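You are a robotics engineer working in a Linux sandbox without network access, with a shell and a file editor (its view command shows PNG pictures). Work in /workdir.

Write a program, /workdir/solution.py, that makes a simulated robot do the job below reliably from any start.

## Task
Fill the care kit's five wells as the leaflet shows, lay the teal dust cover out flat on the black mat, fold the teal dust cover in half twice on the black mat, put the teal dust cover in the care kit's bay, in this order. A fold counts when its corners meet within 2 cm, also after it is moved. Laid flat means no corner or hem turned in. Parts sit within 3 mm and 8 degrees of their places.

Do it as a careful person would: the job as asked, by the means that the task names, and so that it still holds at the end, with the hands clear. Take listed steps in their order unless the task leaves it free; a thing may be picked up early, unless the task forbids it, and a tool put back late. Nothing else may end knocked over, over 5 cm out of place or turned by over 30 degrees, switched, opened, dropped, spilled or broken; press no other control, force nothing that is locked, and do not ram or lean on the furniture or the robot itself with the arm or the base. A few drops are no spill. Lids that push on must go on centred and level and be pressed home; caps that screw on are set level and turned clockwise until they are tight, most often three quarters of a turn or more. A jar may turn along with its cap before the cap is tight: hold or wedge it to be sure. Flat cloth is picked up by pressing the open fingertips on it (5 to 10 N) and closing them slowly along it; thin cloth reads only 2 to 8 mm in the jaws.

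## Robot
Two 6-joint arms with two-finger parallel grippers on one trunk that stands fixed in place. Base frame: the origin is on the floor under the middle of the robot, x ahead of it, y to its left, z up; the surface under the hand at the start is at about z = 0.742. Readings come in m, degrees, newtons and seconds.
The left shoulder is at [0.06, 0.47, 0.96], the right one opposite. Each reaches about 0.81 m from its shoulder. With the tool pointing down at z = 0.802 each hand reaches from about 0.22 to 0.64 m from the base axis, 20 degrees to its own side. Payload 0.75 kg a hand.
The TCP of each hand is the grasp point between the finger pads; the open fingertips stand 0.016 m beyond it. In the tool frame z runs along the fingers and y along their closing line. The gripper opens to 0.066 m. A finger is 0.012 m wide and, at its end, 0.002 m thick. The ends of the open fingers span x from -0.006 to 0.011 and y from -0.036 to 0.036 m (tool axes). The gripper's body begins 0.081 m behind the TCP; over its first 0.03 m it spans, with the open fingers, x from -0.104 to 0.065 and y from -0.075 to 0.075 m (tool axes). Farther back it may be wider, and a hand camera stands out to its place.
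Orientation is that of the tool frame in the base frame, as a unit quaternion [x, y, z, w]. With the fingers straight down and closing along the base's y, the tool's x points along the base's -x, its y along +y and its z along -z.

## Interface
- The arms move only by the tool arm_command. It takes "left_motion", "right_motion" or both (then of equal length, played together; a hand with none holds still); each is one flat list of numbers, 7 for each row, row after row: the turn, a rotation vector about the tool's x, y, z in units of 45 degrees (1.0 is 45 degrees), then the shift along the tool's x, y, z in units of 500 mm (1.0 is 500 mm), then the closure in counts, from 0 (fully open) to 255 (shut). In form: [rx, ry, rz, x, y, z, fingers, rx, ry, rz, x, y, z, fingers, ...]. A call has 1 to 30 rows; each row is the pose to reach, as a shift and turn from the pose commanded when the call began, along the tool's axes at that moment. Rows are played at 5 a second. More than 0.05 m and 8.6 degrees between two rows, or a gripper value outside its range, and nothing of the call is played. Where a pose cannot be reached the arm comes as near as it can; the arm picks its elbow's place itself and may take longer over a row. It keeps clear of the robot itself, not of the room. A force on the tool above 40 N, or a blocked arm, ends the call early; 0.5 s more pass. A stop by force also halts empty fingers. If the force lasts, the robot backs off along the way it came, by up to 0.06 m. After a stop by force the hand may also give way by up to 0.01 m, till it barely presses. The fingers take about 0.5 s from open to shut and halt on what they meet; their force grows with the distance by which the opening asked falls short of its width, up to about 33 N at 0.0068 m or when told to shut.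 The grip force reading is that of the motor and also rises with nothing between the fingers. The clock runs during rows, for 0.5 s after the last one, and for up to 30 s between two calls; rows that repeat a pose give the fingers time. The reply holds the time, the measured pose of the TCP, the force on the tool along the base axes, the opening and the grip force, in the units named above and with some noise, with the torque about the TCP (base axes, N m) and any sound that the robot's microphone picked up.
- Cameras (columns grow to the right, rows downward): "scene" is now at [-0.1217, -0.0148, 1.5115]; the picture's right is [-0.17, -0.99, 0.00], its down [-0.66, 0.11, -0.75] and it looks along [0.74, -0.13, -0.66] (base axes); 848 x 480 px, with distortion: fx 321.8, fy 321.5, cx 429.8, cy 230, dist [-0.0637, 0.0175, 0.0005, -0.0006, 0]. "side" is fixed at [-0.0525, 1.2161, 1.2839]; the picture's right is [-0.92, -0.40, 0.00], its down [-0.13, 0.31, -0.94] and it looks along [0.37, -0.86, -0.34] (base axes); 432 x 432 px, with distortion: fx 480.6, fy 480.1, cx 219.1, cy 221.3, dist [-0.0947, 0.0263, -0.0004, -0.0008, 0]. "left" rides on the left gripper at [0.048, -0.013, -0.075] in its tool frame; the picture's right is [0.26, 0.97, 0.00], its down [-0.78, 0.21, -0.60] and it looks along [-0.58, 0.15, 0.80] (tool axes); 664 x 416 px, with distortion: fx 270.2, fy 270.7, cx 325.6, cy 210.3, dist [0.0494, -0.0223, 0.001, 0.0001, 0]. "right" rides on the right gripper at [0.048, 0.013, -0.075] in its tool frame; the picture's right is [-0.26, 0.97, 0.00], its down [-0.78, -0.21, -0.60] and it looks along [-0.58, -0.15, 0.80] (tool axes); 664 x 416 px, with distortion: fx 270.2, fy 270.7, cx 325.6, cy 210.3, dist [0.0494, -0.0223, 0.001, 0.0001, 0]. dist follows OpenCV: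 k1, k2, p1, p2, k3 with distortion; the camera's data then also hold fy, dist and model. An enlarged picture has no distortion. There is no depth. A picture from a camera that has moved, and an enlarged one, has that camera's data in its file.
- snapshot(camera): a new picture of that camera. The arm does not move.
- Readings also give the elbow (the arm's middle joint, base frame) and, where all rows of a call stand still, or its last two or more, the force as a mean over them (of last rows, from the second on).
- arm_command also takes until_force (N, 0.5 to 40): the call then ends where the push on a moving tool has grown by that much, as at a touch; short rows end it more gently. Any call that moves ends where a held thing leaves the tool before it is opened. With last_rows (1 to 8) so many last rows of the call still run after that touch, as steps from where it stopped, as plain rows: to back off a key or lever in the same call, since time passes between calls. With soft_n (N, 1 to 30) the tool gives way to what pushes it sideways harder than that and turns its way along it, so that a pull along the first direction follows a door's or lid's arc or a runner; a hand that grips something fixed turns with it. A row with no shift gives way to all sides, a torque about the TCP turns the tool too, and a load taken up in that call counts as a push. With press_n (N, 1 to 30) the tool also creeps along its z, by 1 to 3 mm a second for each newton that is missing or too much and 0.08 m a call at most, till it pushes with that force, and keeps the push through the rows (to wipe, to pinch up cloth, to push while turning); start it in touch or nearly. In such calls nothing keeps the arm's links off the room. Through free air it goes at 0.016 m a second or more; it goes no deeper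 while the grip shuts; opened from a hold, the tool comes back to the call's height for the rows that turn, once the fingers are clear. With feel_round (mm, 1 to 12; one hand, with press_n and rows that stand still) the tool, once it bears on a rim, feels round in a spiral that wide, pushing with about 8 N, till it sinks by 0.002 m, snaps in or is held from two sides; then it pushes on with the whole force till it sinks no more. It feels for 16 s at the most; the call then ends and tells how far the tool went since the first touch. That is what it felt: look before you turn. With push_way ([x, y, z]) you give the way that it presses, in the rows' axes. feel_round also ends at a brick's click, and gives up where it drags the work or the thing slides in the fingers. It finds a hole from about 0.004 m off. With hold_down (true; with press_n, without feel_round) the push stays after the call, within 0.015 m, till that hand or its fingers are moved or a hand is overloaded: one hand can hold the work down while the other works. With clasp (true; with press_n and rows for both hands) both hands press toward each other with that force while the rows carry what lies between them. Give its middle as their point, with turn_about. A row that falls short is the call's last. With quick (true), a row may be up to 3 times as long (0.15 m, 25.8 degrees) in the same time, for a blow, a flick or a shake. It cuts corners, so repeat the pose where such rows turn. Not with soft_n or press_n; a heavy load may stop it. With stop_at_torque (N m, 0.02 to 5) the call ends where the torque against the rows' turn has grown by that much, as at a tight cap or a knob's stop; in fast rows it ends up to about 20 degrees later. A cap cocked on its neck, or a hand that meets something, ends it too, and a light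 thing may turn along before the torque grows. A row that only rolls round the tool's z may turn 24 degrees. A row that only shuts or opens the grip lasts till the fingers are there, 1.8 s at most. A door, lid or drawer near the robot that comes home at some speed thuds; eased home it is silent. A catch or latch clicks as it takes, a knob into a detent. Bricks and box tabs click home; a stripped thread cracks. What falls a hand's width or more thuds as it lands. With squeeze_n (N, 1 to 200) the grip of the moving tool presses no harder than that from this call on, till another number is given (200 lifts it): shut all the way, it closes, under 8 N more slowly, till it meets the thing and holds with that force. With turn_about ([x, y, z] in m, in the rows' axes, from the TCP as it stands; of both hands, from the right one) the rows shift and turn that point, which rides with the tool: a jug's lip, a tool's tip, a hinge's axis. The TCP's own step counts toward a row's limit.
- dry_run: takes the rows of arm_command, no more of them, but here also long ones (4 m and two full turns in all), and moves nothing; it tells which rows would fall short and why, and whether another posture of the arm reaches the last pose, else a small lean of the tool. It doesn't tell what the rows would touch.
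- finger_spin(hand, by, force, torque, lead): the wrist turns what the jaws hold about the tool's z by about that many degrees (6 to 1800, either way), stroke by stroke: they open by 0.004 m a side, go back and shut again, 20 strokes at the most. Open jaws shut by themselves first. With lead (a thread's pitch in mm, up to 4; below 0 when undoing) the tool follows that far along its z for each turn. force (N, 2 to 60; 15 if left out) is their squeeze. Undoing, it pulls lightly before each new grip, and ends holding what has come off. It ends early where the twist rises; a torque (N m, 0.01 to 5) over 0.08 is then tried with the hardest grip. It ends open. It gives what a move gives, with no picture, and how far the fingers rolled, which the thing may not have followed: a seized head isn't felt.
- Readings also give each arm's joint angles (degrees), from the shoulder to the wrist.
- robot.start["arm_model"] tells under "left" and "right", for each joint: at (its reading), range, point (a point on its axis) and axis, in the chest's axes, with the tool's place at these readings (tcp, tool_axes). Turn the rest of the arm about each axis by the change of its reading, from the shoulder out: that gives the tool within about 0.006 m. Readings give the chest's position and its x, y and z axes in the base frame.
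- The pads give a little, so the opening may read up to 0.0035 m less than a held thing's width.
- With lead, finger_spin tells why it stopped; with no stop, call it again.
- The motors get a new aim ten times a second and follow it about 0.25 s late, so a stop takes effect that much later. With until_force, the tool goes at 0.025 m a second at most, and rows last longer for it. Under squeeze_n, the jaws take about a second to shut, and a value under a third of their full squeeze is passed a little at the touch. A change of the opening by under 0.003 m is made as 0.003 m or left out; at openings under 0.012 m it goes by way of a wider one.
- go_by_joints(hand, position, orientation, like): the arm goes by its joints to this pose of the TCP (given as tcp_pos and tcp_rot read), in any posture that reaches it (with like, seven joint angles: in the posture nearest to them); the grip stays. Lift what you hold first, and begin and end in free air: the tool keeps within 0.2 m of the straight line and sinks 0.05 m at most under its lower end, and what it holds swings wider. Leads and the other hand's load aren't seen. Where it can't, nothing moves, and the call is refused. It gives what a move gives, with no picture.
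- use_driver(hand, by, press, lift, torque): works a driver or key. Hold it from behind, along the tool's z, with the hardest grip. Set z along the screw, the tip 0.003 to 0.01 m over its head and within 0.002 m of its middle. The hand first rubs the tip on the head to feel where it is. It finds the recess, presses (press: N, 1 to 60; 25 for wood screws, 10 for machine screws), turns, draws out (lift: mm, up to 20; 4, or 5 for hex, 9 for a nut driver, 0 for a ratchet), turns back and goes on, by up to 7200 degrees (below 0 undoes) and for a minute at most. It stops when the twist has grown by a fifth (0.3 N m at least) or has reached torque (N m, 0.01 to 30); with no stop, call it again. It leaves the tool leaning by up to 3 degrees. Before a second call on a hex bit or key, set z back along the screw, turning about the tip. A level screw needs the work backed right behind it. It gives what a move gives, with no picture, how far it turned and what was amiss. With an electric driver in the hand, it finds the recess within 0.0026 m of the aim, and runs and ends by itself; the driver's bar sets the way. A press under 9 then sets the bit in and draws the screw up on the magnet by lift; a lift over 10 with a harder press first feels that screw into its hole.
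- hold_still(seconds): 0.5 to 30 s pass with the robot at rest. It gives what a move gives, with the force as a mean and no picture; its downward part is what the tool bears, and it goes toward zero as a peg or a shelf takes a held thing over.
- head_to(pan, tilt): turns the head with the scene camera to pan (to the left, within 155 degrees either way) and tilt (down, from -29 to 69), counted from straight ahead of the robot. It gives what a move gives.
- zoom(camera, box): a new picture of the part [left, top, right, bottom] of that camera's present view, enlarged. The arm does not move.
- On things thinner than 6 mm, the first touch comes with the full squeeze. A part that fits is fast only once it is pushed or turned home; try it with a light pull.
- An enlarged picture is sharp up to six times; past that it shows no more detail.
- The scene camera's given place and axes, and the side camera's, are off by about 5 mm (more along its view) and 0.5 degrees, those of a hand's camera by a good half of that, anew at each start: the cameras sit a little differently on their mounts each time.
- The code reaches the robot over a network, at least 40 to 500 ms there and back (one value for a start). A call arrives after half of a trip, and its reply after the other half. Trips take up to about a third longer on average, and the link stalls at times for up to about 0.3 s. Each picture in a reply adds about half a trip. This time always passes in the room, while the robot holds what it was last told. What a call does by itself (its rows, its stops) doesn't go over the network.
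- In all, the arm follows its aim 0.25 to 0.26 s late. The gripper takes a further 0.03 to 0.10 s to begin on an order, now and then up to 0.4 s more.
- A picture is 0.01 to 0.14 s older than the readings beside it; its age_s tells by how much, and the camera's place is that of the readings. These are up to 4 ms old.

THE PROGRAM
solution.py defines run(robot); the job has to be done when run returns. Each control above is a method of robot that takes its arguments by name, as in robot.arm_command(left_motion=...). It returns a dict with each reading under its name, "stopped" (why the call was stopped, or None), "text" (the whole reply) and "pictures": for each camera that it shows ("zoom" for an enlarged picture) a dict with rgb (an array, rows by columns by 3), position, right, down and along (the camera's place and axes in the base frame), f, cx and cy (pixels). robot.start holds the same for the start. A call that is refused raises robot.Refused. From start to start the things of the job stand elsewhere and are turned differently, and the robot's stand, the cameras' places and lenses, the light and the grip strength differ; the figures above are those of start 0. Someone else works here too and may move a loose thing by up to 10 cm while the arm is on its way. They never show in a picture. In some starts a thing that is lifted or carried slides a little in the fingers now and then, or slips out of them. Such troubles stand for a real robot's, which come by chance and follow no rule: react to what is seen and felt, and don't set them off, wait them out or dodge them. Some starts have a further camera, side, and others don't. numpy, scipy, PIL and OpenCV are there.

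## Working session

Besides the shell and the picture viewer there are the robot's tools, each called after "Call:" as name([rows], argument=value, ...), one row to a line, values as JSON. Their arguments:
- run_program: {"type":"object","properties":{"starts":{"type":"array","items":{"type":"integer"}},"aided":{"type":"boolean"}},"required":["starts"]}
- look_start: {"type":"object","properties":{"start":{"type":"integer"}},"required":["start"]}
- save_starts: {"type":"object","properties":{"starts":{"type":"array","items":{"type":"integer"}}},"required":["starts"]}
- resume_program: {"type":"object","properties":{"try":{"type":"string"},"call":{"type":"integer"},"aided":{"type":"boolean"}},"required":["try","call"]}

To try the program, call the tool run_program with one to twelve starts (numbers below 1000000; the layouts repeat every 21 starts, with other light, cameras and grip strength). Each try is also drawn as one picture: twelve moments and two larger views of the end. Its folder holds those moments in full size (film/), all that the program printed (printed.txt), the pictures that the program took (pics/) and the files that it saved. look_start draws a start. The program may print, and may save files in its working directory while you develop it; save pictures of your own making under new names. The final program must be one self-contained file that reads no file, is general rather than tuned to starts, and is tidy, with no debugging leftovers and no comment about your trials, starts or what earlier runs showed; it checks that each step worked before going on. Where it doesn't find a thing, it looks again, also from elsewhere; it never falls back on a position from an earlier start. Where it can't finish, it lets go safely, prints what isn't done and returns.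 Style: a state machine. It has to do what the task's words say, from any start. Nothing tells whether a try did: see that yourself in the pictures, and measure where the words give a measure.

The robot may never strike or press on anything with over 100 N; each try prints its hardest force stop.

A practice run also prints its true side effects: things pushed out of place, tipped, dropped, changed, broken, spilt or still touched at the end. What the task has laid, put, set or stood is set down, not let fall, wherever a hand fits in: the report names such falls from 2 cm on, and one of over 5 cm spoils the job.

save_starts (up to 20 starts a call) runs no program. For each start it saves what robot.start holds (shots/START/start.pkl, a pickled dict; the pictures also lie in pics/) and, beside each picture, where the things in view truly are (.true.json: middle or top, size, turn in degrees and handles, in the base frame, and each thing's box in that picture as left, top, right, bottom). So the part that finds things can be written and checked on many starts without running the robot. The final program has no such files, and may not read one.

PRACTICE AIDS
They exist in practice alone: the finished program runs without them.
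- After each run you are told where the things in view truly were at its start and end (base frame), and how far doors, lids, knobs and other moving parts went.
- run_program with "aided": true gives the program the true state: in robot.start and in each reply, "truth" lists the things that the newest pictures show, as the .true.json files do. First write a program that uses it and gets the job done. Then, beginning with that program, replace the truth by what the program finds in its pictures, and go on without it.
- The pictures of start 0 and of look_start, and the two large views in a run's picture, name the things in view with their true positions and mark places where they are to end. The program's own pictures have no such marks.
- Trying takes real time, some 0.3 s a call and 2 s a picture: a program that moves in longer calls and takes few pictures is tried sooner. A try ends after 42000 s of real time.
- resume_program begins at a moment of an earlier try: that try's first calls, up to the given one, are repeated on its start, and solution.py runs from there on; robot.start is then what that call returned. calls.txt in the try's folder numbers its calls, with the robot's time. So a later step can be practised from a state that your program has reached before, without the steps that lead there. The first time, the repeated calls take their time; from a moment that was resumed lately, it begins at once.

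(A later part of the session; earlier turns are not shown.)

Call:
run_program(starts=[0,1,2,3,4,6,7,8,10,11,12,13], aided=true)

```text
start 0: the program ran to its end; ended at 583 s after 289 calls; force stops 0; side effects: kit cover is still touched; picture: runs/096_start0/film.png
truly, at the start (base frame, m): small grease tub middle [0.309, 0.429, 0.764], turned 64.0 degrees; oil dropper bottle middle [0.455, 0.404, 0.789], turned -153.0 degrees; spare tap tube middle [0.472, 0.466, 0.784], turned -106.0 degrees; push grease gun middle [0.605, 0.455, 0.789], turned 47.0 degrees; fuse vial middle [0.557, 0.459, 0.768], turned -100.0 degrees; teal dust cover middle [0.506, 0.051, 0.767], its own corners [[0.529, 0.1, 0.743], [0.612, 0.043, 0.744], [0.464, 0.088, 0.779], [0.361, 0.024, 0.743]], 18% lying open; black mat top [0.48, 0.12, 0.742], turned -90.0 degrees; care kit's bay top [0.515, -0.275, 0.744], turned -90.0 degrees; care kit case middle [0.482, -0.275, 0.757], turned -90.0 degrees
truly, at the end (base frame, m): small grease tub middle [0.329, -0.187, 0.768], turned 105.0 degrees; oil dropper bottle middle [0.329, -0.24, 0.793], turned 131.0 degrees; spare tap tube middle [0.328, -0.282, 0.788], turned -136.0 degrees; push grease gun middle [0.329, -0.324, 0.793], turned -11.0 degrees; fuse vial middle [0.328, -0.366, 0.772], turned -157.0 degrees; teal dust cover middle [0.465, 0.144, 0.748], its own corners [[0.487, -0.092, 0.743], [0.361, 0.044, 0.76], [0.552, 0.406, 0.75], [0.31, 0.251, 0.777]], 57% lying open; black mat top [0.48, 0.12, 0.742], turned -90.0 degrees; care kit's bay top [0.514, -0.274, 0.744], turned -90.0 degrees

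start 1: the program ran to its end; ended at 656 s after 366 calls; force stops 13, the hardest at 48 N; side effects: kit cover is still touched; picture: runs/096_start1/film.png
truly, at the start (base frame, m): small grease tub middle [0.551, 0.331, 0.765], turned -171.0 degrees; oil dropper bottle middle [0.507, 0.396, 0.789], turned 150.0 degrees; spare tap tube middle [0.313, 0.494, 0.784], turned -66.0 degrees; push grease gun middle [0.388, 0.386, 0.789], turned -175.0 degrees; fuse vial middle [0.573, 0.502, 0.768], turned -5.0 degrees; teal dust cover middle [0.497, 0.06, 0.762], its own corners [[0.512, 0.115, 0.743], [0.608, 0.097, 0.743], [0.414, 0.062, 0.754], [0.345, 0.026, 0.743]], 21% lying open; black mat top [0.48, 0.07, 0.742], turned -90.0 degrees; care kit's bay top [0.515, -0.325, 0.744], turned -90.0 degrees; care kit case middle [0.482, -0.325, 0.757], turned -90.0 degrees
truly, at the end (base frame, m): small grease tub middle [0.331, -0.236, 0.768], turned 113.0 degrees; oil dropper bottle middle [0.331, -0.288, 0.793], turned -164.0 degrees; spare tap tube middle [0.329, -0.331, 0.788], turned -102.0 degrees; push grease gun middle [0.332, -0.371, 0.778], turned -39.0 degrees; fuse vial middle [0.33, -0.414, 0.772], turned -5.0 degrees; teal dust cover middle [0.356, -0.02, 0.749], its own corners [[0.285, -0.116, 0.743], [0.305, -0.097, 0.789], [0.324, -0.12, 0.77], [0.32, -0.088, 0.762]], 25% lying open; black mat top [0.48, 0.07, 0.742], turned -90.0 degrees; care kit's bay top [0.515, -0.323, 0.744], turned -90.0 degrees; care kit case middle [0.482, -0.323, 0.757], turned -90.0 degrees

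start 2: the program ran to its end; ended at 721 s after 356 calls; force stops 5, the hardest at 59 N; side effects: none; picture: runs/096_start2/film.png
truly, at the start (base frame, m): small grease tub middle [0.314, 0.096, 0.764], turned -86.0 degrees; oil dropper bottle middle [0.376, 0.255, 0.789], turned -178.0 degrees; spare tap tube middle [0.378, 0.164, 0.784], turned -102.0 degrees; push grease gun middle [0.469, 0.33, 0.789], turned 18.0 degrees; fuse vial middle [0.549, 0.128, 0.768], turned 152.0 degrees; teal dust cover middle [0.489, -0.123, 0.767], its own corners [[0.524, -0.077, 0.743], [0.592, -0.155, 0.743], [0.504, -0.099, 0.806], [0.324, -0.089, 0.743]], 21% lying open; black mat top [0.48, -0.18, 0.742], turned -90.0 degrees; care kit's bay top [0.515, -0.575, 0.744], turned -90.0 degrees; care kit case middle [0.482, -0.575, 0.757], turned -90.0 degrees; care kit leaflet middle [0.801, -0.129, 0.873], turned -92.0 degrees
truly, at the end (base frame, m): small grease tub middle [0.331, -0.488, 0.768], turned -86.0 degrees; oil dropper bottle middle [0.331, -0.541, 0.793], turned 17.0 degrees; spare tap tube middle [0.331, -0.583, 0.788], turned -101.0 degrees; push grease gun middle [0.331, -0.626, 0.793], turned -162.0 degrees; fuse vial middle [0.331, -0.667, 0.772], turned 122.0 degrees; teal dust cover middle [0.531, -0.562, 0.751], its own corners [[0.617, -0.653, 0.755], [0.594, -0.642, 0.756], [0.609, -0.659, 0.753], [0.608, -0.64, 0.756]], 24% lying open; black mat top [0.48, -0.18, 0.742], turned -90.0 degrees; care kit's bay top [0.515, -0.575, 0.744], turned -90.0 degrees; care kit case middle [0.482, -0.575, 0.757], turned -90.0 degrees

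start 3: the program ran to its end; ended at 786 s after 422 calls; force stops 0; side effects: none; picture: runs/096_start3/film.png
truly, at the start (base frame, m): small grease tub middle [0.44, 0.466, 0.764], turned 74.0 degrees; oil dropper bottle middle [0.327, 0.223, 0.789], turned 61.0 degrees; spare tap tube middle [0.359, 0.294, 0.784], turned -77.0 degrees; push grease gun middle [0.532, 0.251, 0.789], turned 36.0 degrees; fuse vial middle [0.407, 0.275, 0.768], turned -98.0 degrees; teal dust cover middle [0.46, -0.152, 0.767], its own corners [[0.502, -0.112, 0.743], [0.579, -0.156, 0.743], [0.43, -0.1, 0.767], [0.304, -0.143, 0.743]], 20% lying open; black mat top [0.48, -0.08, 0.742], turned -90.0 degrees; care kit's bay top [0.515, -0.475, 0.744], turned -90.0 degrees
truly, at the end (base frame, m): small grease tub middle [0.329, -0.388, 0.768], turned -31.0 degrees; oil dropper bottle middle [0.331, -0.44, 0.793], turned 46.0 degrees; spare tap tube middle [0.331, -0.483, 0.788], turned -92.0 degrees; push grease gun middle [0.391, 0.037, 0.756], turned 159.0 degrees; fuse vial middle [0.453, 0.512, 0.748], turned -132.0 degrees; teal dust cover middle [0.52, -0.44, 0.758], its own corners [[0.478, -0.466, 0.752], [0.569, -0.538, 0.751], [0.619, -0.559, 0.751], [0.612, -0.551, 0.755]], 25% lying open; black mat top [0.48, -0.08, 0.742], turned -90.0 degrees; care kit's bay top [0.515, -0.474, 0.744], turned -90.0 degrees; care kit case middle [0.482, -0.474, 0.757], turned -90.0 degrees

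start 4: the program ran to its end; ended at 706 s after 330 calls; force stops 2, the hardest at 54 N; side effects: none; picture: runs/096_start4/film.png
truly, at the start (base frame, m): small grease tub middle [0.618, 0.352, 0.764], turned -72.0 degrees; oil dropper bottle middle [0.356, 0.219, 0.789], turned 28.0 degrees; spare tap tube middle [0.398, 0.281, 0.784], turned -112.0 degrees; push grease gun middle [0.501, 0.252, 0.789], turned -107.0 degrees; fuse vial middle [0.628, 0.201, 0.768], turned 5.0 degrees; teal dust cover middle [0.516, -0.122, 0.766], its own corners [[0.553, -0.078, 0.743], [0.619, -0.152, 0.745], [0.474, -0.091, 0.777], [0.375, -0.097, 0.743]], 18% lying open; black mat top [0.48, -0.08, 0.742], turned -90.0 degrees; care kit's bay top [0.515, -0.475, 0.744], turned -90.0 degrees
truly, at the end (base frame, m): small grease tub middle [0.332, -0.388, 0.768], turned -162.0 degrees; oil dropper bottle middle [0.332, -0.441, 0.793], turned 13.0 degrees; spare tap tube middle [0.332, -0.483, 0.788], turned -127.0 degrees; push grease gun middle [0.332, -0.525, 0.793], turned -137.0 degrees; fuse vial middle [0.332, -0.566, 0.772], turned -25.0 degrees; teal dust cover middle [0.534, -0.466, 0.752], its own corners [[0.639, -0.542, 0.755], [0.621, -0.55, 0.775], [0.621, -0.55, 0.748], [0.618, -0.541, 0.751]], 23% lying open; black mat top [0.48, -0.08, 0.742], turned -90.0 degrees; care kit's bay top [0.516, -0.474, 0.744], turned -90.0 degrees; care kit case middle [0.483, -0.474, 0.757], turned -90.0 degrees

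start 6: the program ran to its end; ended at 694 s after 362 calls; force stops 0; side effects: none; picture: runs/096_start6/film.png
truly, at the start (base frame, m): small grease tub middle [0.476, 0.448, 0.764], turned -158.0 degrees; oil dropper bottle middle [0.375, 0.445, 0.789], turned -63.0 degrees; spare tap tube middle [0.349, 0.532, 0.784], turned -112.0 degrees; push grease gun middle [0.523, 0.556, 0.789], turned 86.0 degrees; fuse vial middle [0.319, 0.467, 0.768], turned -177.0 degrees; teal dust cover middle [0.497, 0.111, 0.766], its own corners [[0.535, 0.154, 0.743], [0.608, 0.08, 0.745], [0.532, 0.127, 0.809], [0.351, 0.154, 0.743]], 18% lying open; black mat top [0.48, 0.12, 0.742], turned -90.0 degrees; care kit's bay top [0.515, -0.275, 0.744], turned -90.0 degrees; care kit case middle [0.482, -0.275, 0.757], turned -90.0 degrees
truly, at the end (base frame, m): small grease tub middle [0.331, -0.176, 0.768], turned 125.0 degrees; oil dropper bottle middle [0.33, -0.227, 0.793], turned -109.0 degrees; spare tap tube middle [0.329, -0.271, 0.788], turned -161.0 degrees; push grease gun middle [0.329, -0.311, 0.793], turned -176.0 degrees; fuse vial middle [0.328, -0.353, 0.772], turned 122.0 degrees; teal dust cover middle [0.519, -0.275, 0.751], its own corners [[0.622, -0.343, 0.761], [0.611, -0.356, 0.745], [0.591, -0.349, 0.767], [0.598, -0.354, 0.769]], 26% lying open; black mat top [0.48, 0.12, 0.742], turned -90.0 degrees; care kit's bay top [0.514, -0.267, 0.744], turned -92.0 degrees

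start 7: the program ran to its end; ended at 666 s after 345 calls; force stops 0; side effects: kit cover is still touched; picture: runs/096_start7/film.png
truly, at the start (base frame, m): small grease tub middle [0.591, 0.244, 0.764], turned 158.0 degrees; oil dropper bottle middle [0.414, 0.217, 0.789], turned 64.0 degrees; spare tap tube middle [0.351, 0.285, 0.784], turned -68.0 degrees; push grease gun middle [0.313, 0.41, 0.789], turned -29.0 degrees; fuse vial middle [0.497, 0.24, 0.768], turned -158.0 degrees; teal dust cover middle [0.519, -0.112, 0.766], its own corners [[0.556, -0.065, 0.743], [0.642, -0.102, 0.743], [0.504, -0.048, 0.783], [0.359, -0.099, 0.743]], 20% lying open; black mat top [0.48, -0.08, 0.742], turned -90.0 degrees; care kit's bay top [0.515, -0.475, 0.744], turned -90.0 degrees
truly, at the end (base frame, m): small grease tub middle [0.33, -0.389, 0.768], turned 83.0 degrees; oil dropper bottle middle [0.331, -0.441, 0.793], turned 49.0 degrees; spare tap tube middle [0.331, -0.484, 0.788], turned -77.0 degrees; push grease gun middle [0.33, -0.524, 0.793], turned -72.0 degrees; fuse vial middle [0.331, -0.566, 0.772], turned 171.0 degrees; teal dust cover middle [0.375, -0.182, 0.753], its own corners [[0.306, -0.237, 0.792], [0.336, -0.248, 0.778], [0.3, -0.267, 0.745], [0.311, -0.268, 0.748]], 24% lying open; black mat top [0.48, -0.08, 0.742], turned -90.0 degrees; care kit's bay top [0.515, -0.475, 0.744], turned -90.0 degrees; care kit case middle [0.482, -0.475, 0.757], turned -90.0 degrees

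start 8: the program ran to its end; ended at 608 s after 329 calls; force stops 11, the hardest at 49 N; side effects: kit cover is still touched; picture: runs/096_start8/film.png
truly, at the start (base frame, m): small grease tub middle [0.52, 0.424, 0.764], turned 115.0 degrees; oil dropper bottle middle [0.527, 0.607, 0.789], turned 139.0 degrees; spare tap tube middle [0.408, 0.506, 0.784], turned -101.0 degrees; push grease gun middle [0.63, 0.427, 0.789], turned -6.0 degrees; fuse vial middle [0.553, 0.512, 0.768], turned 47.0 degrees; teal dust cover middle [0.485, 0.129, 0.768], its own corners [[0.519, 0.183, 0.743], [0.6, 0.113, 0.743], [0.461, 0.187, 0.775], [0.324, 0.165, 0.743]], 23% lying open; black mat top [0.48, 0.12, 0.742], turned -90.0 degrees; care kit's bay top [0.515, -0.275, 0.744], turned -90.0 degrees; care kit case middle [0.482, -0.275, 0.757], turned -90.0 degrees
truly, at the end (base frame, m): small grease tub middle [0.331, -0.188, 0.768], turned 40.0 degrees; oil dropper bottle middle [0.331, -0.241, 0.793], turned 79.0 degrees; spare tap tube middle [0.331, -0.284, 0.788], turned -131.0 degrees; push grease gun middle [0.331, -0.324, 0.793], turned -65.0 degrees; fuse vial middle [0.331, -0.366, 0.772], turned -15.0 degrees; teal dust cover middle [0.339, 0.029, 0.751], its own corners [[0.286, -0.067, 0.743], [0.343, -0.069, 0.749], [0.34, -0.057, 0.757], [0.316, -0.057, 0.77]], 21% lying open; black mat top [0.48, 0.12, 0.742], turned -90.0 degrees; care kit's bay top [0.515, -0.275, 0.744], turned -90.0 degrees; care kit case middle [0.482, -0.275, 0.757], turned -90.0 degrees

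start 10: the program ran to its end; ended at 619 s after 312 calls; force stops 0; side effects: kit cover is still touched; picture: runs/096_start10/film.png
truly, at the start (base frame, m): small grease tub middle [0.395, 0.421, 0.764], turned -59.0 degrees; oil dropper bottle middle [0.548, 0.208, 0.789], turned -84.0 degrees; spare tap tube middle [0.321, 0.266, 0.784], turned -54.0 degrees; push grease gun middle [0.402, 0.249, 0.789], turned 126.0 degrees; fuse vial middle [0.3, 0.203, 0.768], turned -14.0 degrees; teal dust cover middle [0.534, -0.094, 0.767], its own corners [[0.539, -0.053, 0.748], [0.649, -0.088, 0.743], [0.49, -0.056, 0.779], [0.368, -0.116, 0.743]], 20% lying open; black mat top [0.48, -0.08, 0.742], turned -90.0 degrees; care kit's bay top [0.515, -0.475, 0.744], turned -90.0 degrees; care kit case middle [0.482, -0.475, 0.757], turned -90.0 degrees
truly, at the end (base frame, m): small grease tub middle [0.33, -0.389, 0.768], turned -164.0 degrees; oil dropper bottle middle [0.332, -0.441, 0.793], turned -99.0 degrees; spare tap tube middle [0.332, -0.485, 0.788], turned -69.0 degrees; push grease gun middle [0.332, -0.525, 0.793], turned 95.0 degrees; fuse vial middle [0.332, -0.567, 0.772], turned -29.0 degrees; teal dust cover middle [0.385, -0.064, 0.745], its own corners [[0.323, 0.153, 0.749], [0.344, 0.139, 0.765], [0.304, -0.27, 0.752], [0.3, -0.276, 0.755]], 51% lying open; black mat top [0.48, -0.08, 0.742], turned -90.0 degrees; care kit's bay top [0.516, -0.475, 0.744], turned -90.0 degrees

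start 11: the program ran to its end; ended at 583 s after 303 calls; force stops 0; side effects: none; picture: runs/096_start11/film.png
truly, at the start (base frame, m): small grease tub middle [0.707, 0.328, 0.764], turned -119.0 degrees; oil dropper bottle middle [0.485, 0.231, 0.789], turned -80.0 degrees; spare tap tube middle [0.289, 0.318, 0.784], turned -93.0 degrees; push grease gun middle [0.511, 0.304, 0.789], turned 8.0 degrees; fuse vial middle [0.359, 0.369, 0.768], turned -63.0 degrees; teal dust cover middle [0.508, -0.102, 0.765], its own corners [[0.541, -0.051, 0.743], [0.619, -0.117, 0.745], [0.497, -0.064, 0.794], [0.35, -0.084, 0.743]], 20% lying open; black mat top [0.48, -0.08, 0.742], turned -90.0 degrees; care kit's bay top [0.515, -0.475, 0.744], turned -90.0 degrees
truly, at the end (base frame, m): small grease tub middle [0.331, -0.388, 0.768], turned 151.0 degrees; oil dropper bottle middle [0.332, -0.441, 0.793], turned -65.0 degrees; spare tap tube middle [0.331, -0.484, 0.788], turned -109.0 degrees; push grease gun middle [0.332, -0.525, 0.793], turned -37.0 degrees; fuse vial middle [0.331, -0.566, 0.772], turned -109.0 degrees; teal dust cover middle [0.546, -0.467, 0.753], its own corners [[0.641, -0.529, 0.772], [0.628, -0.552, 0.765], [0.626, -0.559, 0.748], [0.625, -0.56, 0.75]], 22% lying open; black mat top [0.48, -0.08, 0.742], turned -90.0 degrees; care kit's bay top [0.516, -0.475, 0.744], turned -90.0 degrees; care kit case middle [0.483, -0.475, 0.757], turned -90.0 degrees

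start 12: the program ran to its end; ended at 634 s after 310 calls; force stops 0; side effects: none; picture: runs/096_start12/film.png
truly, at the start (base frame, m): small grease tub middle [0.497, 0.286, 0.764], turned -96.0 degrees; oil dropper bottle middle [0.426, 0.233, 0.789], turned -78.0 degrees; spare tap tube middle [0.369, 0.347, 0.784], turned -106.0 degrees; push grease gun middle [0.641, 0.233, 0.789], turned -95.0 degrees; fuse vial middle [0.444, 0.296, 0.768], turned 12.0 degrees; teal dust cover middle [0.49, -0.142, 0.766], its own corners [[0.509, -0.081, 0.743], [0.598, -0.139, 0.743], [0.477, -0.097, 0.805], [0.331, -0.162, 0.743]], 20% lying open; black mat top [0.48, -0.08, 0.742], turned -90.0 degrees; care kit's bay top [0.515, -0.475, 0.744], turned -90.0 degrees; care kit case middle [0.482, -0.475, 0.757], turned -90.0 degrees
truly, at the end (base frame, m): small grease tub middle [0.331, -0.388, 0.768], turned 174.0 degrees; oil dropper bottle middle [0.33, -0.44, 0.793], turned -93.0 degrees; spare tap tube middle [0.33, -0.484, 0.788], turned -137.0 degrees; push grease gun middle [0.332, -0.525, 0.793], turned -124.0 degrees; fuse vial middle [0.331, -0.566, 0.772], turned -18.0 degrees; teal dust cover middle [0.477, -0.392, 0.756], its own corners [[0.413, -0.451, 0.745], [0.608, -0.563, 0.759], [0.308, -0.31, 0.743], [0.332, -0.28, 0.748]], 38% lying open; black mat top [0.48, -0.08, 0.742], turned -90.0 degrees; care kit's bay top [0.516, -0.475, 0.744], turned -90.0 degrees; care kit case middle [0.483, -0.475, 0.757], turned -90.0 degrees

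start 13: the program ran to its end; ended at 554 s after 336 calls; force stops 0; side effects: kit cover is still touched; picture: runs/096_start13/film.png
truly, at the start (base frame, m): small grease tub middle [0.448, 0.451, 0.764], turned -99.0 degrees; oil dropper bottle middle [0.595, 0.437, 0.789], turned -134.0 degrees; spare tap tube middle [0.376, 0.465, 0.784], turned -88.0 degrees; push grease gun middle [0.296, 0.527, 0.789], turned -120.0 degrees; fuse vial middle [0.546, 0.397, 0.768], turned -160.0 degrees; teal dust cover middle [0.494, 0.182, 0.765], its own corners [[0.528, 0.222, 0.743], [0.587, 0.145, 0.747], [0.503, 0.224, 0.805], [0.339, 0.209, 0.743]], 19% lying open; black mat top [0.48, 0.12, 0.742], turned -90.0 degrees; care kit's bay top [0.515, -0.275, 0.744], turned -90.0 degrees; care kit case middle [0.482, -0.275, 0.757], turned -90.0 degrees
truly, at the end (base frame, m): small grease tub middle [0.332, -0.188, 0.768], turned -173.0 degrees; oil dropper bottle middle [0.332, -0.239, 0.793], turned 168.0 degrees; spare tap tube middle [0.331, -0.282, 0.788], turned -120.0 degrees; push grease gun middle [0.332, -0.321, 0.779], turned 146.0 degrees; fuse vial middle [0.332, -0.365, 0.772], turned 110.0 degrees; teal dust cover middle [0.366, 0.135, 0.745], its own corners [[0.27, -0.065, 0.741], [0.304, -0.083, 0.743], [0.312, 0.345, 0.745], [0.324, 0.333, 0.777]], 51% lying open; black mat top [0.48, 0.12, 0.742], turned -90.0 degrees; care kit's bay top [0.517, -0.273, 0.744], turned -90.0 degrees
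```

```bash
cd /workdir; for s in 2 4 6 11; do echo "=== $s"; sed -n '/== STATE fold_once/,$p' runs/096_start$s/out.txt | grep -v '^SEE\|rect' | cut -c1-210; done
```

```text
=== 2
== STATE fold_once 259 t 545
  FLAT [({3: [0, 3, 6]}, [1.0, -1.0]), ({2: [-10, -5, 14]}, [-7.0, -5.0]), ({1: [2, 6, 1]}, [-3.0, 5.0]), ({0: [3, 1, 4]}, [4.0, -0.0])]
  STROKE left out 42 az -48 tilt 36 steep 6 corners {2: [-9, 3, 13]}
  STROKE right out -36 az 54 tilt 4 steep 6 corners {1: [-2, 6, 1]}
    shut tip [0.1 3.7 4.2] w 2.0 {2: [3, 5, 1]}
    shut tip [ 0.7 -2.5  2. ] w 1.8 {1: [2, 10, 2]}
    lifted left w 2.0 z 30 {2: [2, 2, 27]}
    lifted right w 1.8 z 26 {1: [1, 11, 26]}
  corner left moved [4. 4.] {3: [-2, 1, 6]}
  corner right moved [-2. -1.] {0: [3, 1, 4]}
    landed left tip [ 27. -23.   9.] {2: [31, -21, 8], 3: [-2, 1, 6]}
    landed right tip [29. 17.  8.] {0: [3, 1, 4], 1: [23, 29, 7]}
    open left tip [ 5. -1. 67.] {2: [28, -9, 14], 3: [-2, 1, 5]}
    open right tip [ 5.  1. 68.] {0: [3, 1, 4], 1: [21, 25, 11]}
    ironed left tip [ 14. -14.  49.] {2: [9, -1, 15], 3: [-2, 1, 4]}
    ironed right tip [17. 10. 49.] {0: [3, 1, 4], 1: [22, 26, 11]}
== STATE fold_twice 284 t 594
G strip     n286 t600 top 0.760 rel [[-18, -222, 4], [2, -197, 11], [14, 209, 15], [3, 211, 4]] max 433 plan 433 sides [ 32 406  16 433] w [65.3, 65.3]
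  corner left moved [1. 0.] {2: [8, -1, 15], 3: [-3, 1, 4]}
  corner right moved [0. 0.] {0: [3, 1, 4], 1: [22, 26, 11]}
  STROKE right out 134 az 44 tilt 12 steep 12 corners {2: [-6, -5, 15], 3: [3, 1, 4]}
   [stopped] 290 stopped in row 12 (right hand): the force on the tool passed its limit at 40 N (the readings are from after the stop); the commanded pose is now the measured one
    shut tip [-6.9  2.8  2.8] w 2.7 {2: [9, -7, 27], 3: [8, 1, 7]}
    lifted right w 2.7 z 24 {2: [-1, -10, 47], 3: [0, -1, 28]}
   left behind 0.0
  corner right moved [1. 0.] {0: [2, 2, 4], 1: [16, 35, 11]}
    landed right tip [25. 22. 10.] {0: [2, 2, 4], 1: [15, 32, 10], 2: [32, 11, 30], 3: [29, 19, 13]}
    open right tip [ 1.  3. 68.] {0: [2, 2, 3], 1: [0, 23, 8], 2: [-1, -6, 5], 3: [17, 12, 13]}
    ironed right tip [11. 17. 52.] {0: [2, 2, 3], 1: [0, 22, 7], 2: [-1, -6, 3], 3: [10, 10, 14]}
== STATE stow 313 t 649
G packet    n315 t654 top 0.780 rel [[-1, -5, 3], [-3, 15, 7], [-5, -13, 3], [8, 3, 14]] max 28 plan 28 sides [20 28 23 16] w [65.3, 65.3]
  kit [ 0.3281 -0.5759] 0.3 [0.23 0.33 0.4  0.47 0.57 0.17 0.4 ] true bay [0.515, -0.575, 0.744]
  corner right moved [-3. -9.] {0: [5, 11, 3], 1: [3, 31, 7], 2: [1, 3, 3], 3: [13, 19, 14]}
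  STROKE right out -128 az -38 tilt -16 steep 12 corners {0: [-11, -3, 3], 1: [-26, -17, 5], 2: [-2, 0, 4], 3: [-23, -1, 9]}
   [stopped] 320 stopped in row 8 (right hand): the force on the tool passed its limit at 59 N (the readings are from after the stop); the commanded pose is now the measured one
    shut tip [-4.6 -6.8  6.4] w 1.8 {0: [29, -3, 2], 1: [0, -14, 10], 2: [7, 0, 8], 3: [4, -3, 6]}
    lifted right w 1.8 z 31 {0: [21, -3, 4], 1: [-4, -14, 14], 2: [-1, -1, 33], 3: [-3, -3, 29]}
   left behind 0.5222222222222223
  STROKE right out -128 az -38 tilt -16 steep 12 corners {0: [-11, -3, 3], 1: [-28, -17, 6], 2: [-10, -1, 11], 3: [-26, -2, 6]}
   [stopped] 330 stopped in row 4 (right hand): the force on the tool passed its limit at 48 N (the readings are from after the stop); the commanded pose is now the measured one
   [stopped] 331 stopped in row 4 (right hand): the force on the tool passed its limit at 48 N (the readings are from after the stop); the commanded pose is now the measured one
    shut tip [-3.5 -4.7  6.6] w 1.8 {0: [27, -1, 5], 1: [-3, -13, 10], 2: [7, -2, 15], 3: [4, -1, 6]}
    lifted right w 1.8 z 32 {0: [24, -2, 5], 1: [-1, -14, 14], 2: [-1, -2, 40], 3: [-1, -1, 31]}
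   left behind 0.48333333333333334
  STROKE right out -128 az -38 tilt -16 steep 12 corners {0: [-12, -2, 5], 1: [-44, -13, 9], 2: [-20, -12, 7], 3: [-39, -2, 8]}
   [stopped] 341 stopped in row 5 (right hand): the force on the tool passed its limit at 56 N (the readings are from after the stop); the commanded pose is now the measured one
    shut tip [-0.6  1.4  6.5] w 2.5 {0: [0, 0, 11], 1: [-9, -11, 12], 2: [1, -7, 21], 3: [-6, -1, 8]}
    lifted right w 2.5 z 31 {0: [0, 1, 36], 1: [-12, -13, 28], 2: [-2, -5, 45], 3: [-6, 0, 32]}
   left behind 0.0
    laid {0: [0, 1, 19], 1: [-10, -9, 15], 2: [-2, -8, 26], 3: [-7, 0, 20]}
BAY open 0.24 top 0.780 [[0.617, -0.653, 0.755], [0.594, -0.642, 0.756], [0.609, -0.659, 0.753], [0.608, -0.64, 0.756]] sides [0.026 0.023 0.019 0.016] diag [0.01  0.014]
G bay       n356 t720 top 0.780 rel [[10, -5, 13], [-13, 6, 14], [2, -11, 11], [1, 8, 14]] max 26 plan 25 sides [26 23 19 16] w [65.3, 30.0]
== END None 356 720.3
=== 4
== STATE fold_once 227 t 498
  FLAT [({1: [8, 2, 1]}, [6.0, 1.0]), ({0: [-8, 1, 5]}, [-6.0, -2.0]), ({3: [-18, 8, 21]}, [1.0, 1.0]), ({2: [3, -1, 2]}, [3.0, -2.0])]
  STROKE left out 39 az -51 tilt 36 steep 6 corners {0: [-3, 5, 3]}
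  STROKE right out -39 az 51 tilt 8 steep 6 corners {3: [-18, -4, 21]}
    shut tip [1.4 3.7 4.1] w 1.4 {0: [3, -1, 1]}
    shut tip [-0.  -2.9  2.5] w 1.6 {3: [3, 1, 22]}
    lifted left w 1.4 z 29 {0: [0, -3, 26]}
    lifted right w 1.6 z 28 {3: [-1, 2, 47]}
  corner left moved [-5.  2.] {1: [7, -1, 1]}
  corner right moved [-3.  0.] {2: [4, 1, 2]}
    landed left tip [ 26. -23.   9.] {0: [25, -25, 5], 1: [7, -1, 1]}
    landed right tip [29. 18.  7.] {2: [4, 1, 2], 3: [27, 24, 26]}
    open left tip [ 5. -2. 68.] {0: [23, -26, 21], 1: [7, -1, 1]}
    open right tip [ 5.  4. 68.] {2: [4, 1, 2], 3: [11, 12, 10]}
    ironed left tip [ 15. -16.  47.] {0: [14, -7, 15], 1: [6, 0, 1]}
    ironed right tip [20.  8. 50.] {2: [4, 1, 2], 3: [11, 12, 9]}
== STATE fold_twice 252 t 549
G strip     n254 t555 top 0.762 rel [[24, 210, 15], [16, 217, 1], [-24, -219, 2], [-17, -208, 9]] max 438 plan 438 sides [ 18 438  15 420] w [64.5, 65.6]
  corner left moved [-1. -0.] {0: [14, -7, 15], 1: [6, 0, 1]}
  corner right moved [0. 0.] {2: [4, 1, 2], 3: [11, 12, 9]}
  STROKE right out 139 az 49 tilt 36 steep 12 corners {0: [-14, -4, 14], 1: [-4, -4, 1]}
    shut tip [-4.8  1.4  5.8] w 2.2 {0: [6, 1, 15], 1: [4, -5, 1]}
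    lifted right w 1.9 z 32 {0: [0, -1, 41], 1: [1, -7, 27]}
   left behind 0.0
  corner right moved [-0.  0.] {2: [4, 1, 2], 3: [11, 12, 8]}
    landed right tip [32. 18. 11.] {0: [34, 17, 18], 1: [34, 19, 5], 2: [4, 1, 4], 3: [9, 12, 6]}
    open right tip [ 8.  3. 72.] {0: [26, 3, 19], 1: [31, 23, 22], 2: [4, 1, 3], 3: [10, 11, 7]}
    ironed right tip [21.  7. 52.] {0: [23, -2, 13], 1: [18, 13, 28], 2: [4, 1, 3], 3: [11, 10, 6]}
== STATE stow 280 t 614
G packet    n282 t619 top 0.783 rel [[9, -8, 13], [4, 8, 28], [-10, -5, 3], [-3, 5, 6]] max 31 plan 19 sides [22 31 12 18] w [64.5, 65.1]
  kit [ 0.3339 -0.4805] -0.09 [0.2  0.4  0.53 0.5  0.53 0.17 0.4 ] true bay [0.516, -0.474, 0.744]
  corner right moved [-0. -5.] {0: [24, 3, 13], 1: [19, 18, 28], 2: [5, 6, 3], 3: [12, 15, 6]}
  STROKE right out -123 az -33 tilt -16 steep 12 corners {0: [-15, 16, 13], 1: [-22, 4, 19], 2: [-7, 1, 1], 3: [-18, 1, 3]}
    shut tip [-1.6 -2.3  5.9] w 1.9 {0: [3, 5, 18], 1: [4, 1, 22], 2: [23, -2, 1], 3: [16, -1, 4]}
    lifted right w 1.9 z 31 {0: [-2, 6, 45], 1: [-2, 1, 48], 2: [25, 0, 3], 3: [16, 3, 8]}
   left behind 0.4888888888888889
  STROKE right out -123 az -33 tilt -16 steep 12 corners {0: [-14, 12, 23], 1: [-30, 6, 24], 2: [-13, 1, 3], 3: [-19, 3, 4]}
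   [stopped] 296 stopped in row 6 (right hand): the force on the tool passed its limit at 54 N (the readings are from after the stop); the commanded pose is now the measured one
    shut tip [-3.5 -4.6  5.7] w 1.6 {0: [25, 16, 13], 1: [8, 2, 23], 2: [23, 1, 1], 3: [17, 3, 2]}
    lifted right w 1.6 z 31 {0: [20, 14, 28], 1: [-2, 3, 50], 2: [23, 1, 3], 3: [15, 4, 7]}
   left behind 0.5222222222222223
  STROKE right out -123 az -33 tilt -16 steep 12 corners {0: [-8, 18, 1], 1: [-33, 2, 34], 2: [-13, 1, 3], 3: [-20, 3, 4]}
   [stopped] 306 stopped in row 6 (right hand): the force on the tool passed its limit at 50 N (the readings are from after the stop); the commanded pose is now the measured one
    shut tip [-3.5 -2.7  5.2] w 1.9 {0: [28, 15, 2], 1: [7, 3, 33], 2: [21, 0, 1], 3: [13, 3, 2]}
    lifted right w 1.9 z 31 {0: [26, 15, 16], 1: [-3, 5, 60], 2: [24, 1, 3], 3: [15, 3, 5]}
   left behind 0.4888888888888889
  STROKE right out -123 az -33 tilt -16 steep 12 corners {0: [-9, 16, 1], 1: [-20, 8, 30], 2: [-14, 0, 3], 3: [-22, 2, 4]}
    shut tip [-2.9 -2.5  5.6] w 3.2 {0: [17, 11, 9], 1: [6, 5, 35], 2: [4, 3, 8], 3: [3, 5, 8]}
    lifted right w 3.0 z 32 {0: [14, 13, 38], 1: [-4, 6, 61], 2: [-1, 4, 34], 3: [-1, 7, 34]}
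   left behind 0.0
    laid {0: [16, 12, 17], 1: [-2, -3, 40], 2: [1, 5, 14], 3: [0, 7, 14]}
BAY open 0.23 top 0.783 [[0.639, -0.542, 0.755], [0.621, -0.55, 0.775], [0.621, -0.55, 0.748], [0.618, -0.541, 0.751]] sides [0.028 0.027 0.01  0.021] diag [0.021 0.026]
G bay       n330 t705 top 0.783 rel [[14, 4, 13], [-4, -4, 33], [-4, -4, 6], [-7, 5, 9]] max 28 plan 21 sides [28 27 10 21] w [64.5, 30.5]
== END None 330 704.9
=== 6
== STATE fold_once 291 t 554
  FLAT [({2: [4, 1, 3]}, [4.0, -1.0]), ({3: [-23, -3, 23]}, [-4.0, 3.0]), ({0: [-40, 5, 20]}, [-6.0, 6.0]), ({1: [6, -2, 1]}, [5.0, -2.0])]
  STROKE left out 35 az -55 tilt 4 steep 6 corners {3: [-29, 8, 8]}
  STROKE right out -43 az 47 tilt 28 steep 6 corners {0: [-22, -30, 2]}
    shut tip [0.6 1.3 4.5] w 3.1 {3: [-6, 2, 1]}
    shut tip [ 0.9 -1.6  7.4] w 3.8 {0: [4, -26, 15]}
    lifted left w 1.9 z 26 {3: [-5, 0, 16]}
    lifted right w 3.0 z 30 {0: [5, -26, 35]}
  corner left moved [-1.  1.] {2: [6, 0, 3]}
  corner right moved [ 0. -1.] {1: [6, 1, 1]}
    landed left tip [ 30. -20.   9.] {2: [6, 0, 3], 3: [27, -16, 2]}
    landed right tip [23. 25.  7.] {0: [39, 11, 21], 1: [6, 1, 1]}
    open left tip [ 5. -3. 69.] {2: [6, 0, 2], 3: [11, -16, 3]}
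    open right tip [ 3.  6. 66.] {0: [27, 9, 17], 1: [6, 1, 1]}
    ironed left tip [ 16. -13.  49.] {2: [6, 0, 2], 3: [10, -16, 3]}
    ironed right tip [16. 15. 47.] {0: [19, 4, 12], 1: [6, 1, 1]}
== STATE fold_twice 317 t 609
G strip     n319 t614 top 0.766 rel [[13, -212, 12], [0, -215, 1], [-8, 222, 2], [-4, 206, 3]] max 437 plan 437 sides [ 17 437  17 418] w [65.2, 64.5]
  corner left moved [ 0. -0.] {2: [5, 1, 2], 3: [9, -15, 3]}
  corner right moved [0. 0.] {0: [19, 4, 12], 1: [6, 1, 1]}
  STROKE left out 127 az 37 tilt -16 steep 12 corners {2: [-3, -5, 2], 3: [-16, 5, 3]}
    shut tip [-1.6  0.4  4.5] w 2.3 {2: [2, -5, 7], 3: [1, 5, 2]}
    lifted left w 2.2 z 30 {2: [0, -6, 33], 3: [0, 4, 28]}
   left behind 0.0
  corner right moved [1. 1.] {0: [18, 3, 12], 1: [5, 0, 1]}
    landed right tip [22. 30. 12.] {0: [19, -3, 14], 1: [5, 0, 1], 2: [25, 29, 16], 3: [19, 32, 8]}
    open right tip [ 5.  7. 75.] {0: [22, -2, 12], 1: [5, 0, 1], 2: [16, 25, 21], 3: [17, 30, 23]}
    ironed right tip [14. 14. 53.] {0: [23, -4, 12], 1: [5, 0, 1], 2: [15, 27, 22], 3: [12, 16, 26]}
== STATE stow 343 t 655
G packet    n345 t662 top 0.789 rel [[9, -14, 12], [-9, -10, 1], [1, 17, 22], [-2, 6, 26]] max 36 plan 32 sides [21 36 12 27] w [65.4, 64.5]
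  kit [ 0.3199 -0.2724] -2.0 [0.27 0.47 0.47 0.47 0.47 0.27 0.63] true bay [0.514, -0.267, 0.744]
  corner right moved [-0. -5.] {0: [23, 1, 12], 1: [5, 5, 1], 2: [15, 32, 22], 3: [12, 21, 26]}
  STROKE right out -143 az -53 tilt 12 steep 24 corners {0: [-20, 13, 11], 1: [-7, -1, 1], 2: [-32, -16, 21], 3: [-23, -11, 22]}
    shut tip [-2.8  1.7  7.2] w 3.3 {0: [2, 9, 14], 1: [0, -6, 4], 2: [4, -21, 23], 3: [7, -16, 24]}
    lifted right w 3.2 z 33 {0: [-1, 12, 40], 1: [1, -3, 30], 2: [-2, -19, 47], 3: [-1, -13, 51]}
   left behind 0.0
    laid {0: [0, 14, 22], 1: [1, -2, 12], 2: [-4, -14, 28], 3: [-3, -12, 35]}
BAY open 0.26 top 0.788 [[0.622, -0.343, 0.761], [0.611, -0.356, 0.745], [0.591, -0.349, 0.767], [0.598, -0.354, 0.769]] sides [0.023 0.031 0.009 0.028] diag [0.032 0.027]
G bay       n362 t694 top 0.788 rel [[16, 8, 19], [5, -5, 3], [-15, 2, 25], [-8, -3, 27]] max 32 plan 32 sides [23 31  9 28] w [65.4, 29.7]
== END None 362 693.6
=== 11
== STATE fold_once 222 t 433
  FLAT [({1: [3, 2, 1]}, [3.0, 0.0]), ({0: [-9, 7, 1]}, [-0.0, -0.0]), ({3: [-9, 1, 17]}, [3.0, -3.0]), ({2: [1, 0, 1]}, [2.0, 0.0])]
  STROKE left out 39 az -51 tilt 32 steep 6 corners {0: [-3, 11, 1]}
  STROKE right out -39 az 51 tilt 8 steep 6 corners {3: [-8, -5, 17]}
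    shut tip [1.4 3.6 3.8] w 1.7 {0: [3, 12, 1]}
    shut tip [ 0.9 -2.5  3.1] w 1.7 {3: [4, -2, 23]}
    lifted left w 1.7 z 30 {0: [1, 9, 27]}
    lifted right w 1.7 z 27 {3: [1, 0, 47]}
  corner left moved [-2.  2.] {1: [1, 0, 1]}
  corner right moved [-3. -1.] {2: [3, 0, 1]}
    landed left tip [ 23. -26.   8.] {0: [31, -19, 26], 1: [1, 0, 1]}
    landed right tip [27. 17.  7.] {2: [3, 0, 1], 3: [26, 21, 27]}
    open left tip [ 3. -5. 68.] {0: [18, -7, 17], 1: [1, 0, 1]}
    open right tip [ 2.  3. 67.] {2: [3, 0, 2], 3: [9, 10, 13]}
    ironed left tip [ 15. -14.  47.] {0: [15, 0, 10], 1: [1, 0, 1]}
    ironed right tip [18.  8. 49.] {2: [3, 0, 1], 3: [5, 8, 11]}
== STATE fold_twice 247 t 477
G strip     n249 t482 top 0.760 rel [[23, 217, 10], [9, 217, 1], [-17, -221, 1], [-15, -213, 11]] max 440 plan 440 sides [ 17 439  13 432] w [65.1, 65.2]
  corner left moved [-1.  3.] {0: [16, -3, 10], 1: [2, -3, 1]}
  corner right moved [ 1. -0.] {2: [2, 0, 1], 3: [4, 8, 11]}
  STROKE right out 147 az 57 tilt 36 steep 12 corners {0: [-15, -6, 8], 1: [-4, 1, 1]}
    shut tip [-4.   0.5  6.7] w 2.0 {0: [4, -3, 10], 1: [4, 6, 7]}
    lifted right w 2.0 z 31 {0: [0, -5, 35], 1: [0, 4, 31]}
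   left behind 0.0
  corner right moved [-1.  0.] {2: [3, 0, 1], 3: [4, 9, 12]}
    landed right tip [33. 19. 15.] {0: [39, 12, 16], 1: [34, 20, 18], 2: [3, 1, 4], 3: [7, 6, 14]}
    open right tip [ 8.  8. 75.] {0: [34, 2, 12], 1: [21, 8, 27], 2: [3, 0, 3], 3: [5, 6, 11]}
    ironed right tip [19.  7. 52.] {0: [34, -1, 8], 1: [10, 8, 17], 2: [3, 0, 3], 3: [6, 6, 11]}
== STATE stow 275 t 535
G packet    n277 t540 top 0.788 rel [[21, -4, 8], [-3, 5, 17], [-10, -3, 3], [-7, 3, 11]] max 31 plan 31 sides [27 18 10 29] w [65.1, 65.0]
  kit [ 0.337  -0.4777] 0.18 [0.17 0.4  0.57 0.5  0.5  0.17 0.43] true bay [0.516, -0.475, 0.744]
  corner right moved [-0. -1.] {0: [34, 0, 8], 1: [10, 9, 17], 2: [3, 1, 3], 3: [6, 7, 11]}
  STROKE right out -123 az -33 tilt -16 steep 12 corners {0: [-18, 27, 10], 1: [-17, 5, 17], 2: [-2, 2, 3], 3: [-9, 1, 11]}
    shut tip [-1.5 -0.4  7. ] w 2.5 {0: [2, 31, 15], 1: [4, -4, 29], 2: [1, 5, 4], 3: [3, 0, 16]}
    lifted right w 2.5 z 32 {0: [-1, 31, 39], 1: [-1, -3, 54], 2: [28, 3, 10], 3: [0, 1, 42]}
   left behind 0.5666666666666667
  STROKE right out -123 az -33 tilt -16 steep 12 corners {0: [-20, 28, 15], 1: [-14, -3, 15], 2: [-10, 1, 9], 3: [-13, 1, 10]}
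    shut tip [-1.4 -0.6  6.3] w 3.2 {0: [2, 24, 27], 1: [3, 5, 27], 2: [2, 3, 13], 3: [4, 3, 21]}
    lifted right w 3.2 z 31 {0: [-2, 26, 50], 1: [-2, 6, 51], 2: [0, 4, 38], 3: [0, 4, 46]}
   left behind 0.0
    laid {0: [0, 23, 40], 1: [-1, -1, 35], 2: [1, 2, 22], 3: [1, 1, 31]}
BAY open 0.22 top 0.789 [[0.641, -0.529, 0.772], [0.628, -0.552, 0.765], [0.626, -0.559, 0.748], [0.625, -0.56, 0.75]] sides [0.027 0.018 0.002 0.041] diag [0.041 0.017]
G bay       n303 t582 top 0.789 rel [[11, 21, 30], [-2, -2, 23], [-4, -9, 6], [-5, -10, 8]] max 41 plan 35 sides [27 18  2 41] w [65.1, 29.7]
== END None 303 582.4
```

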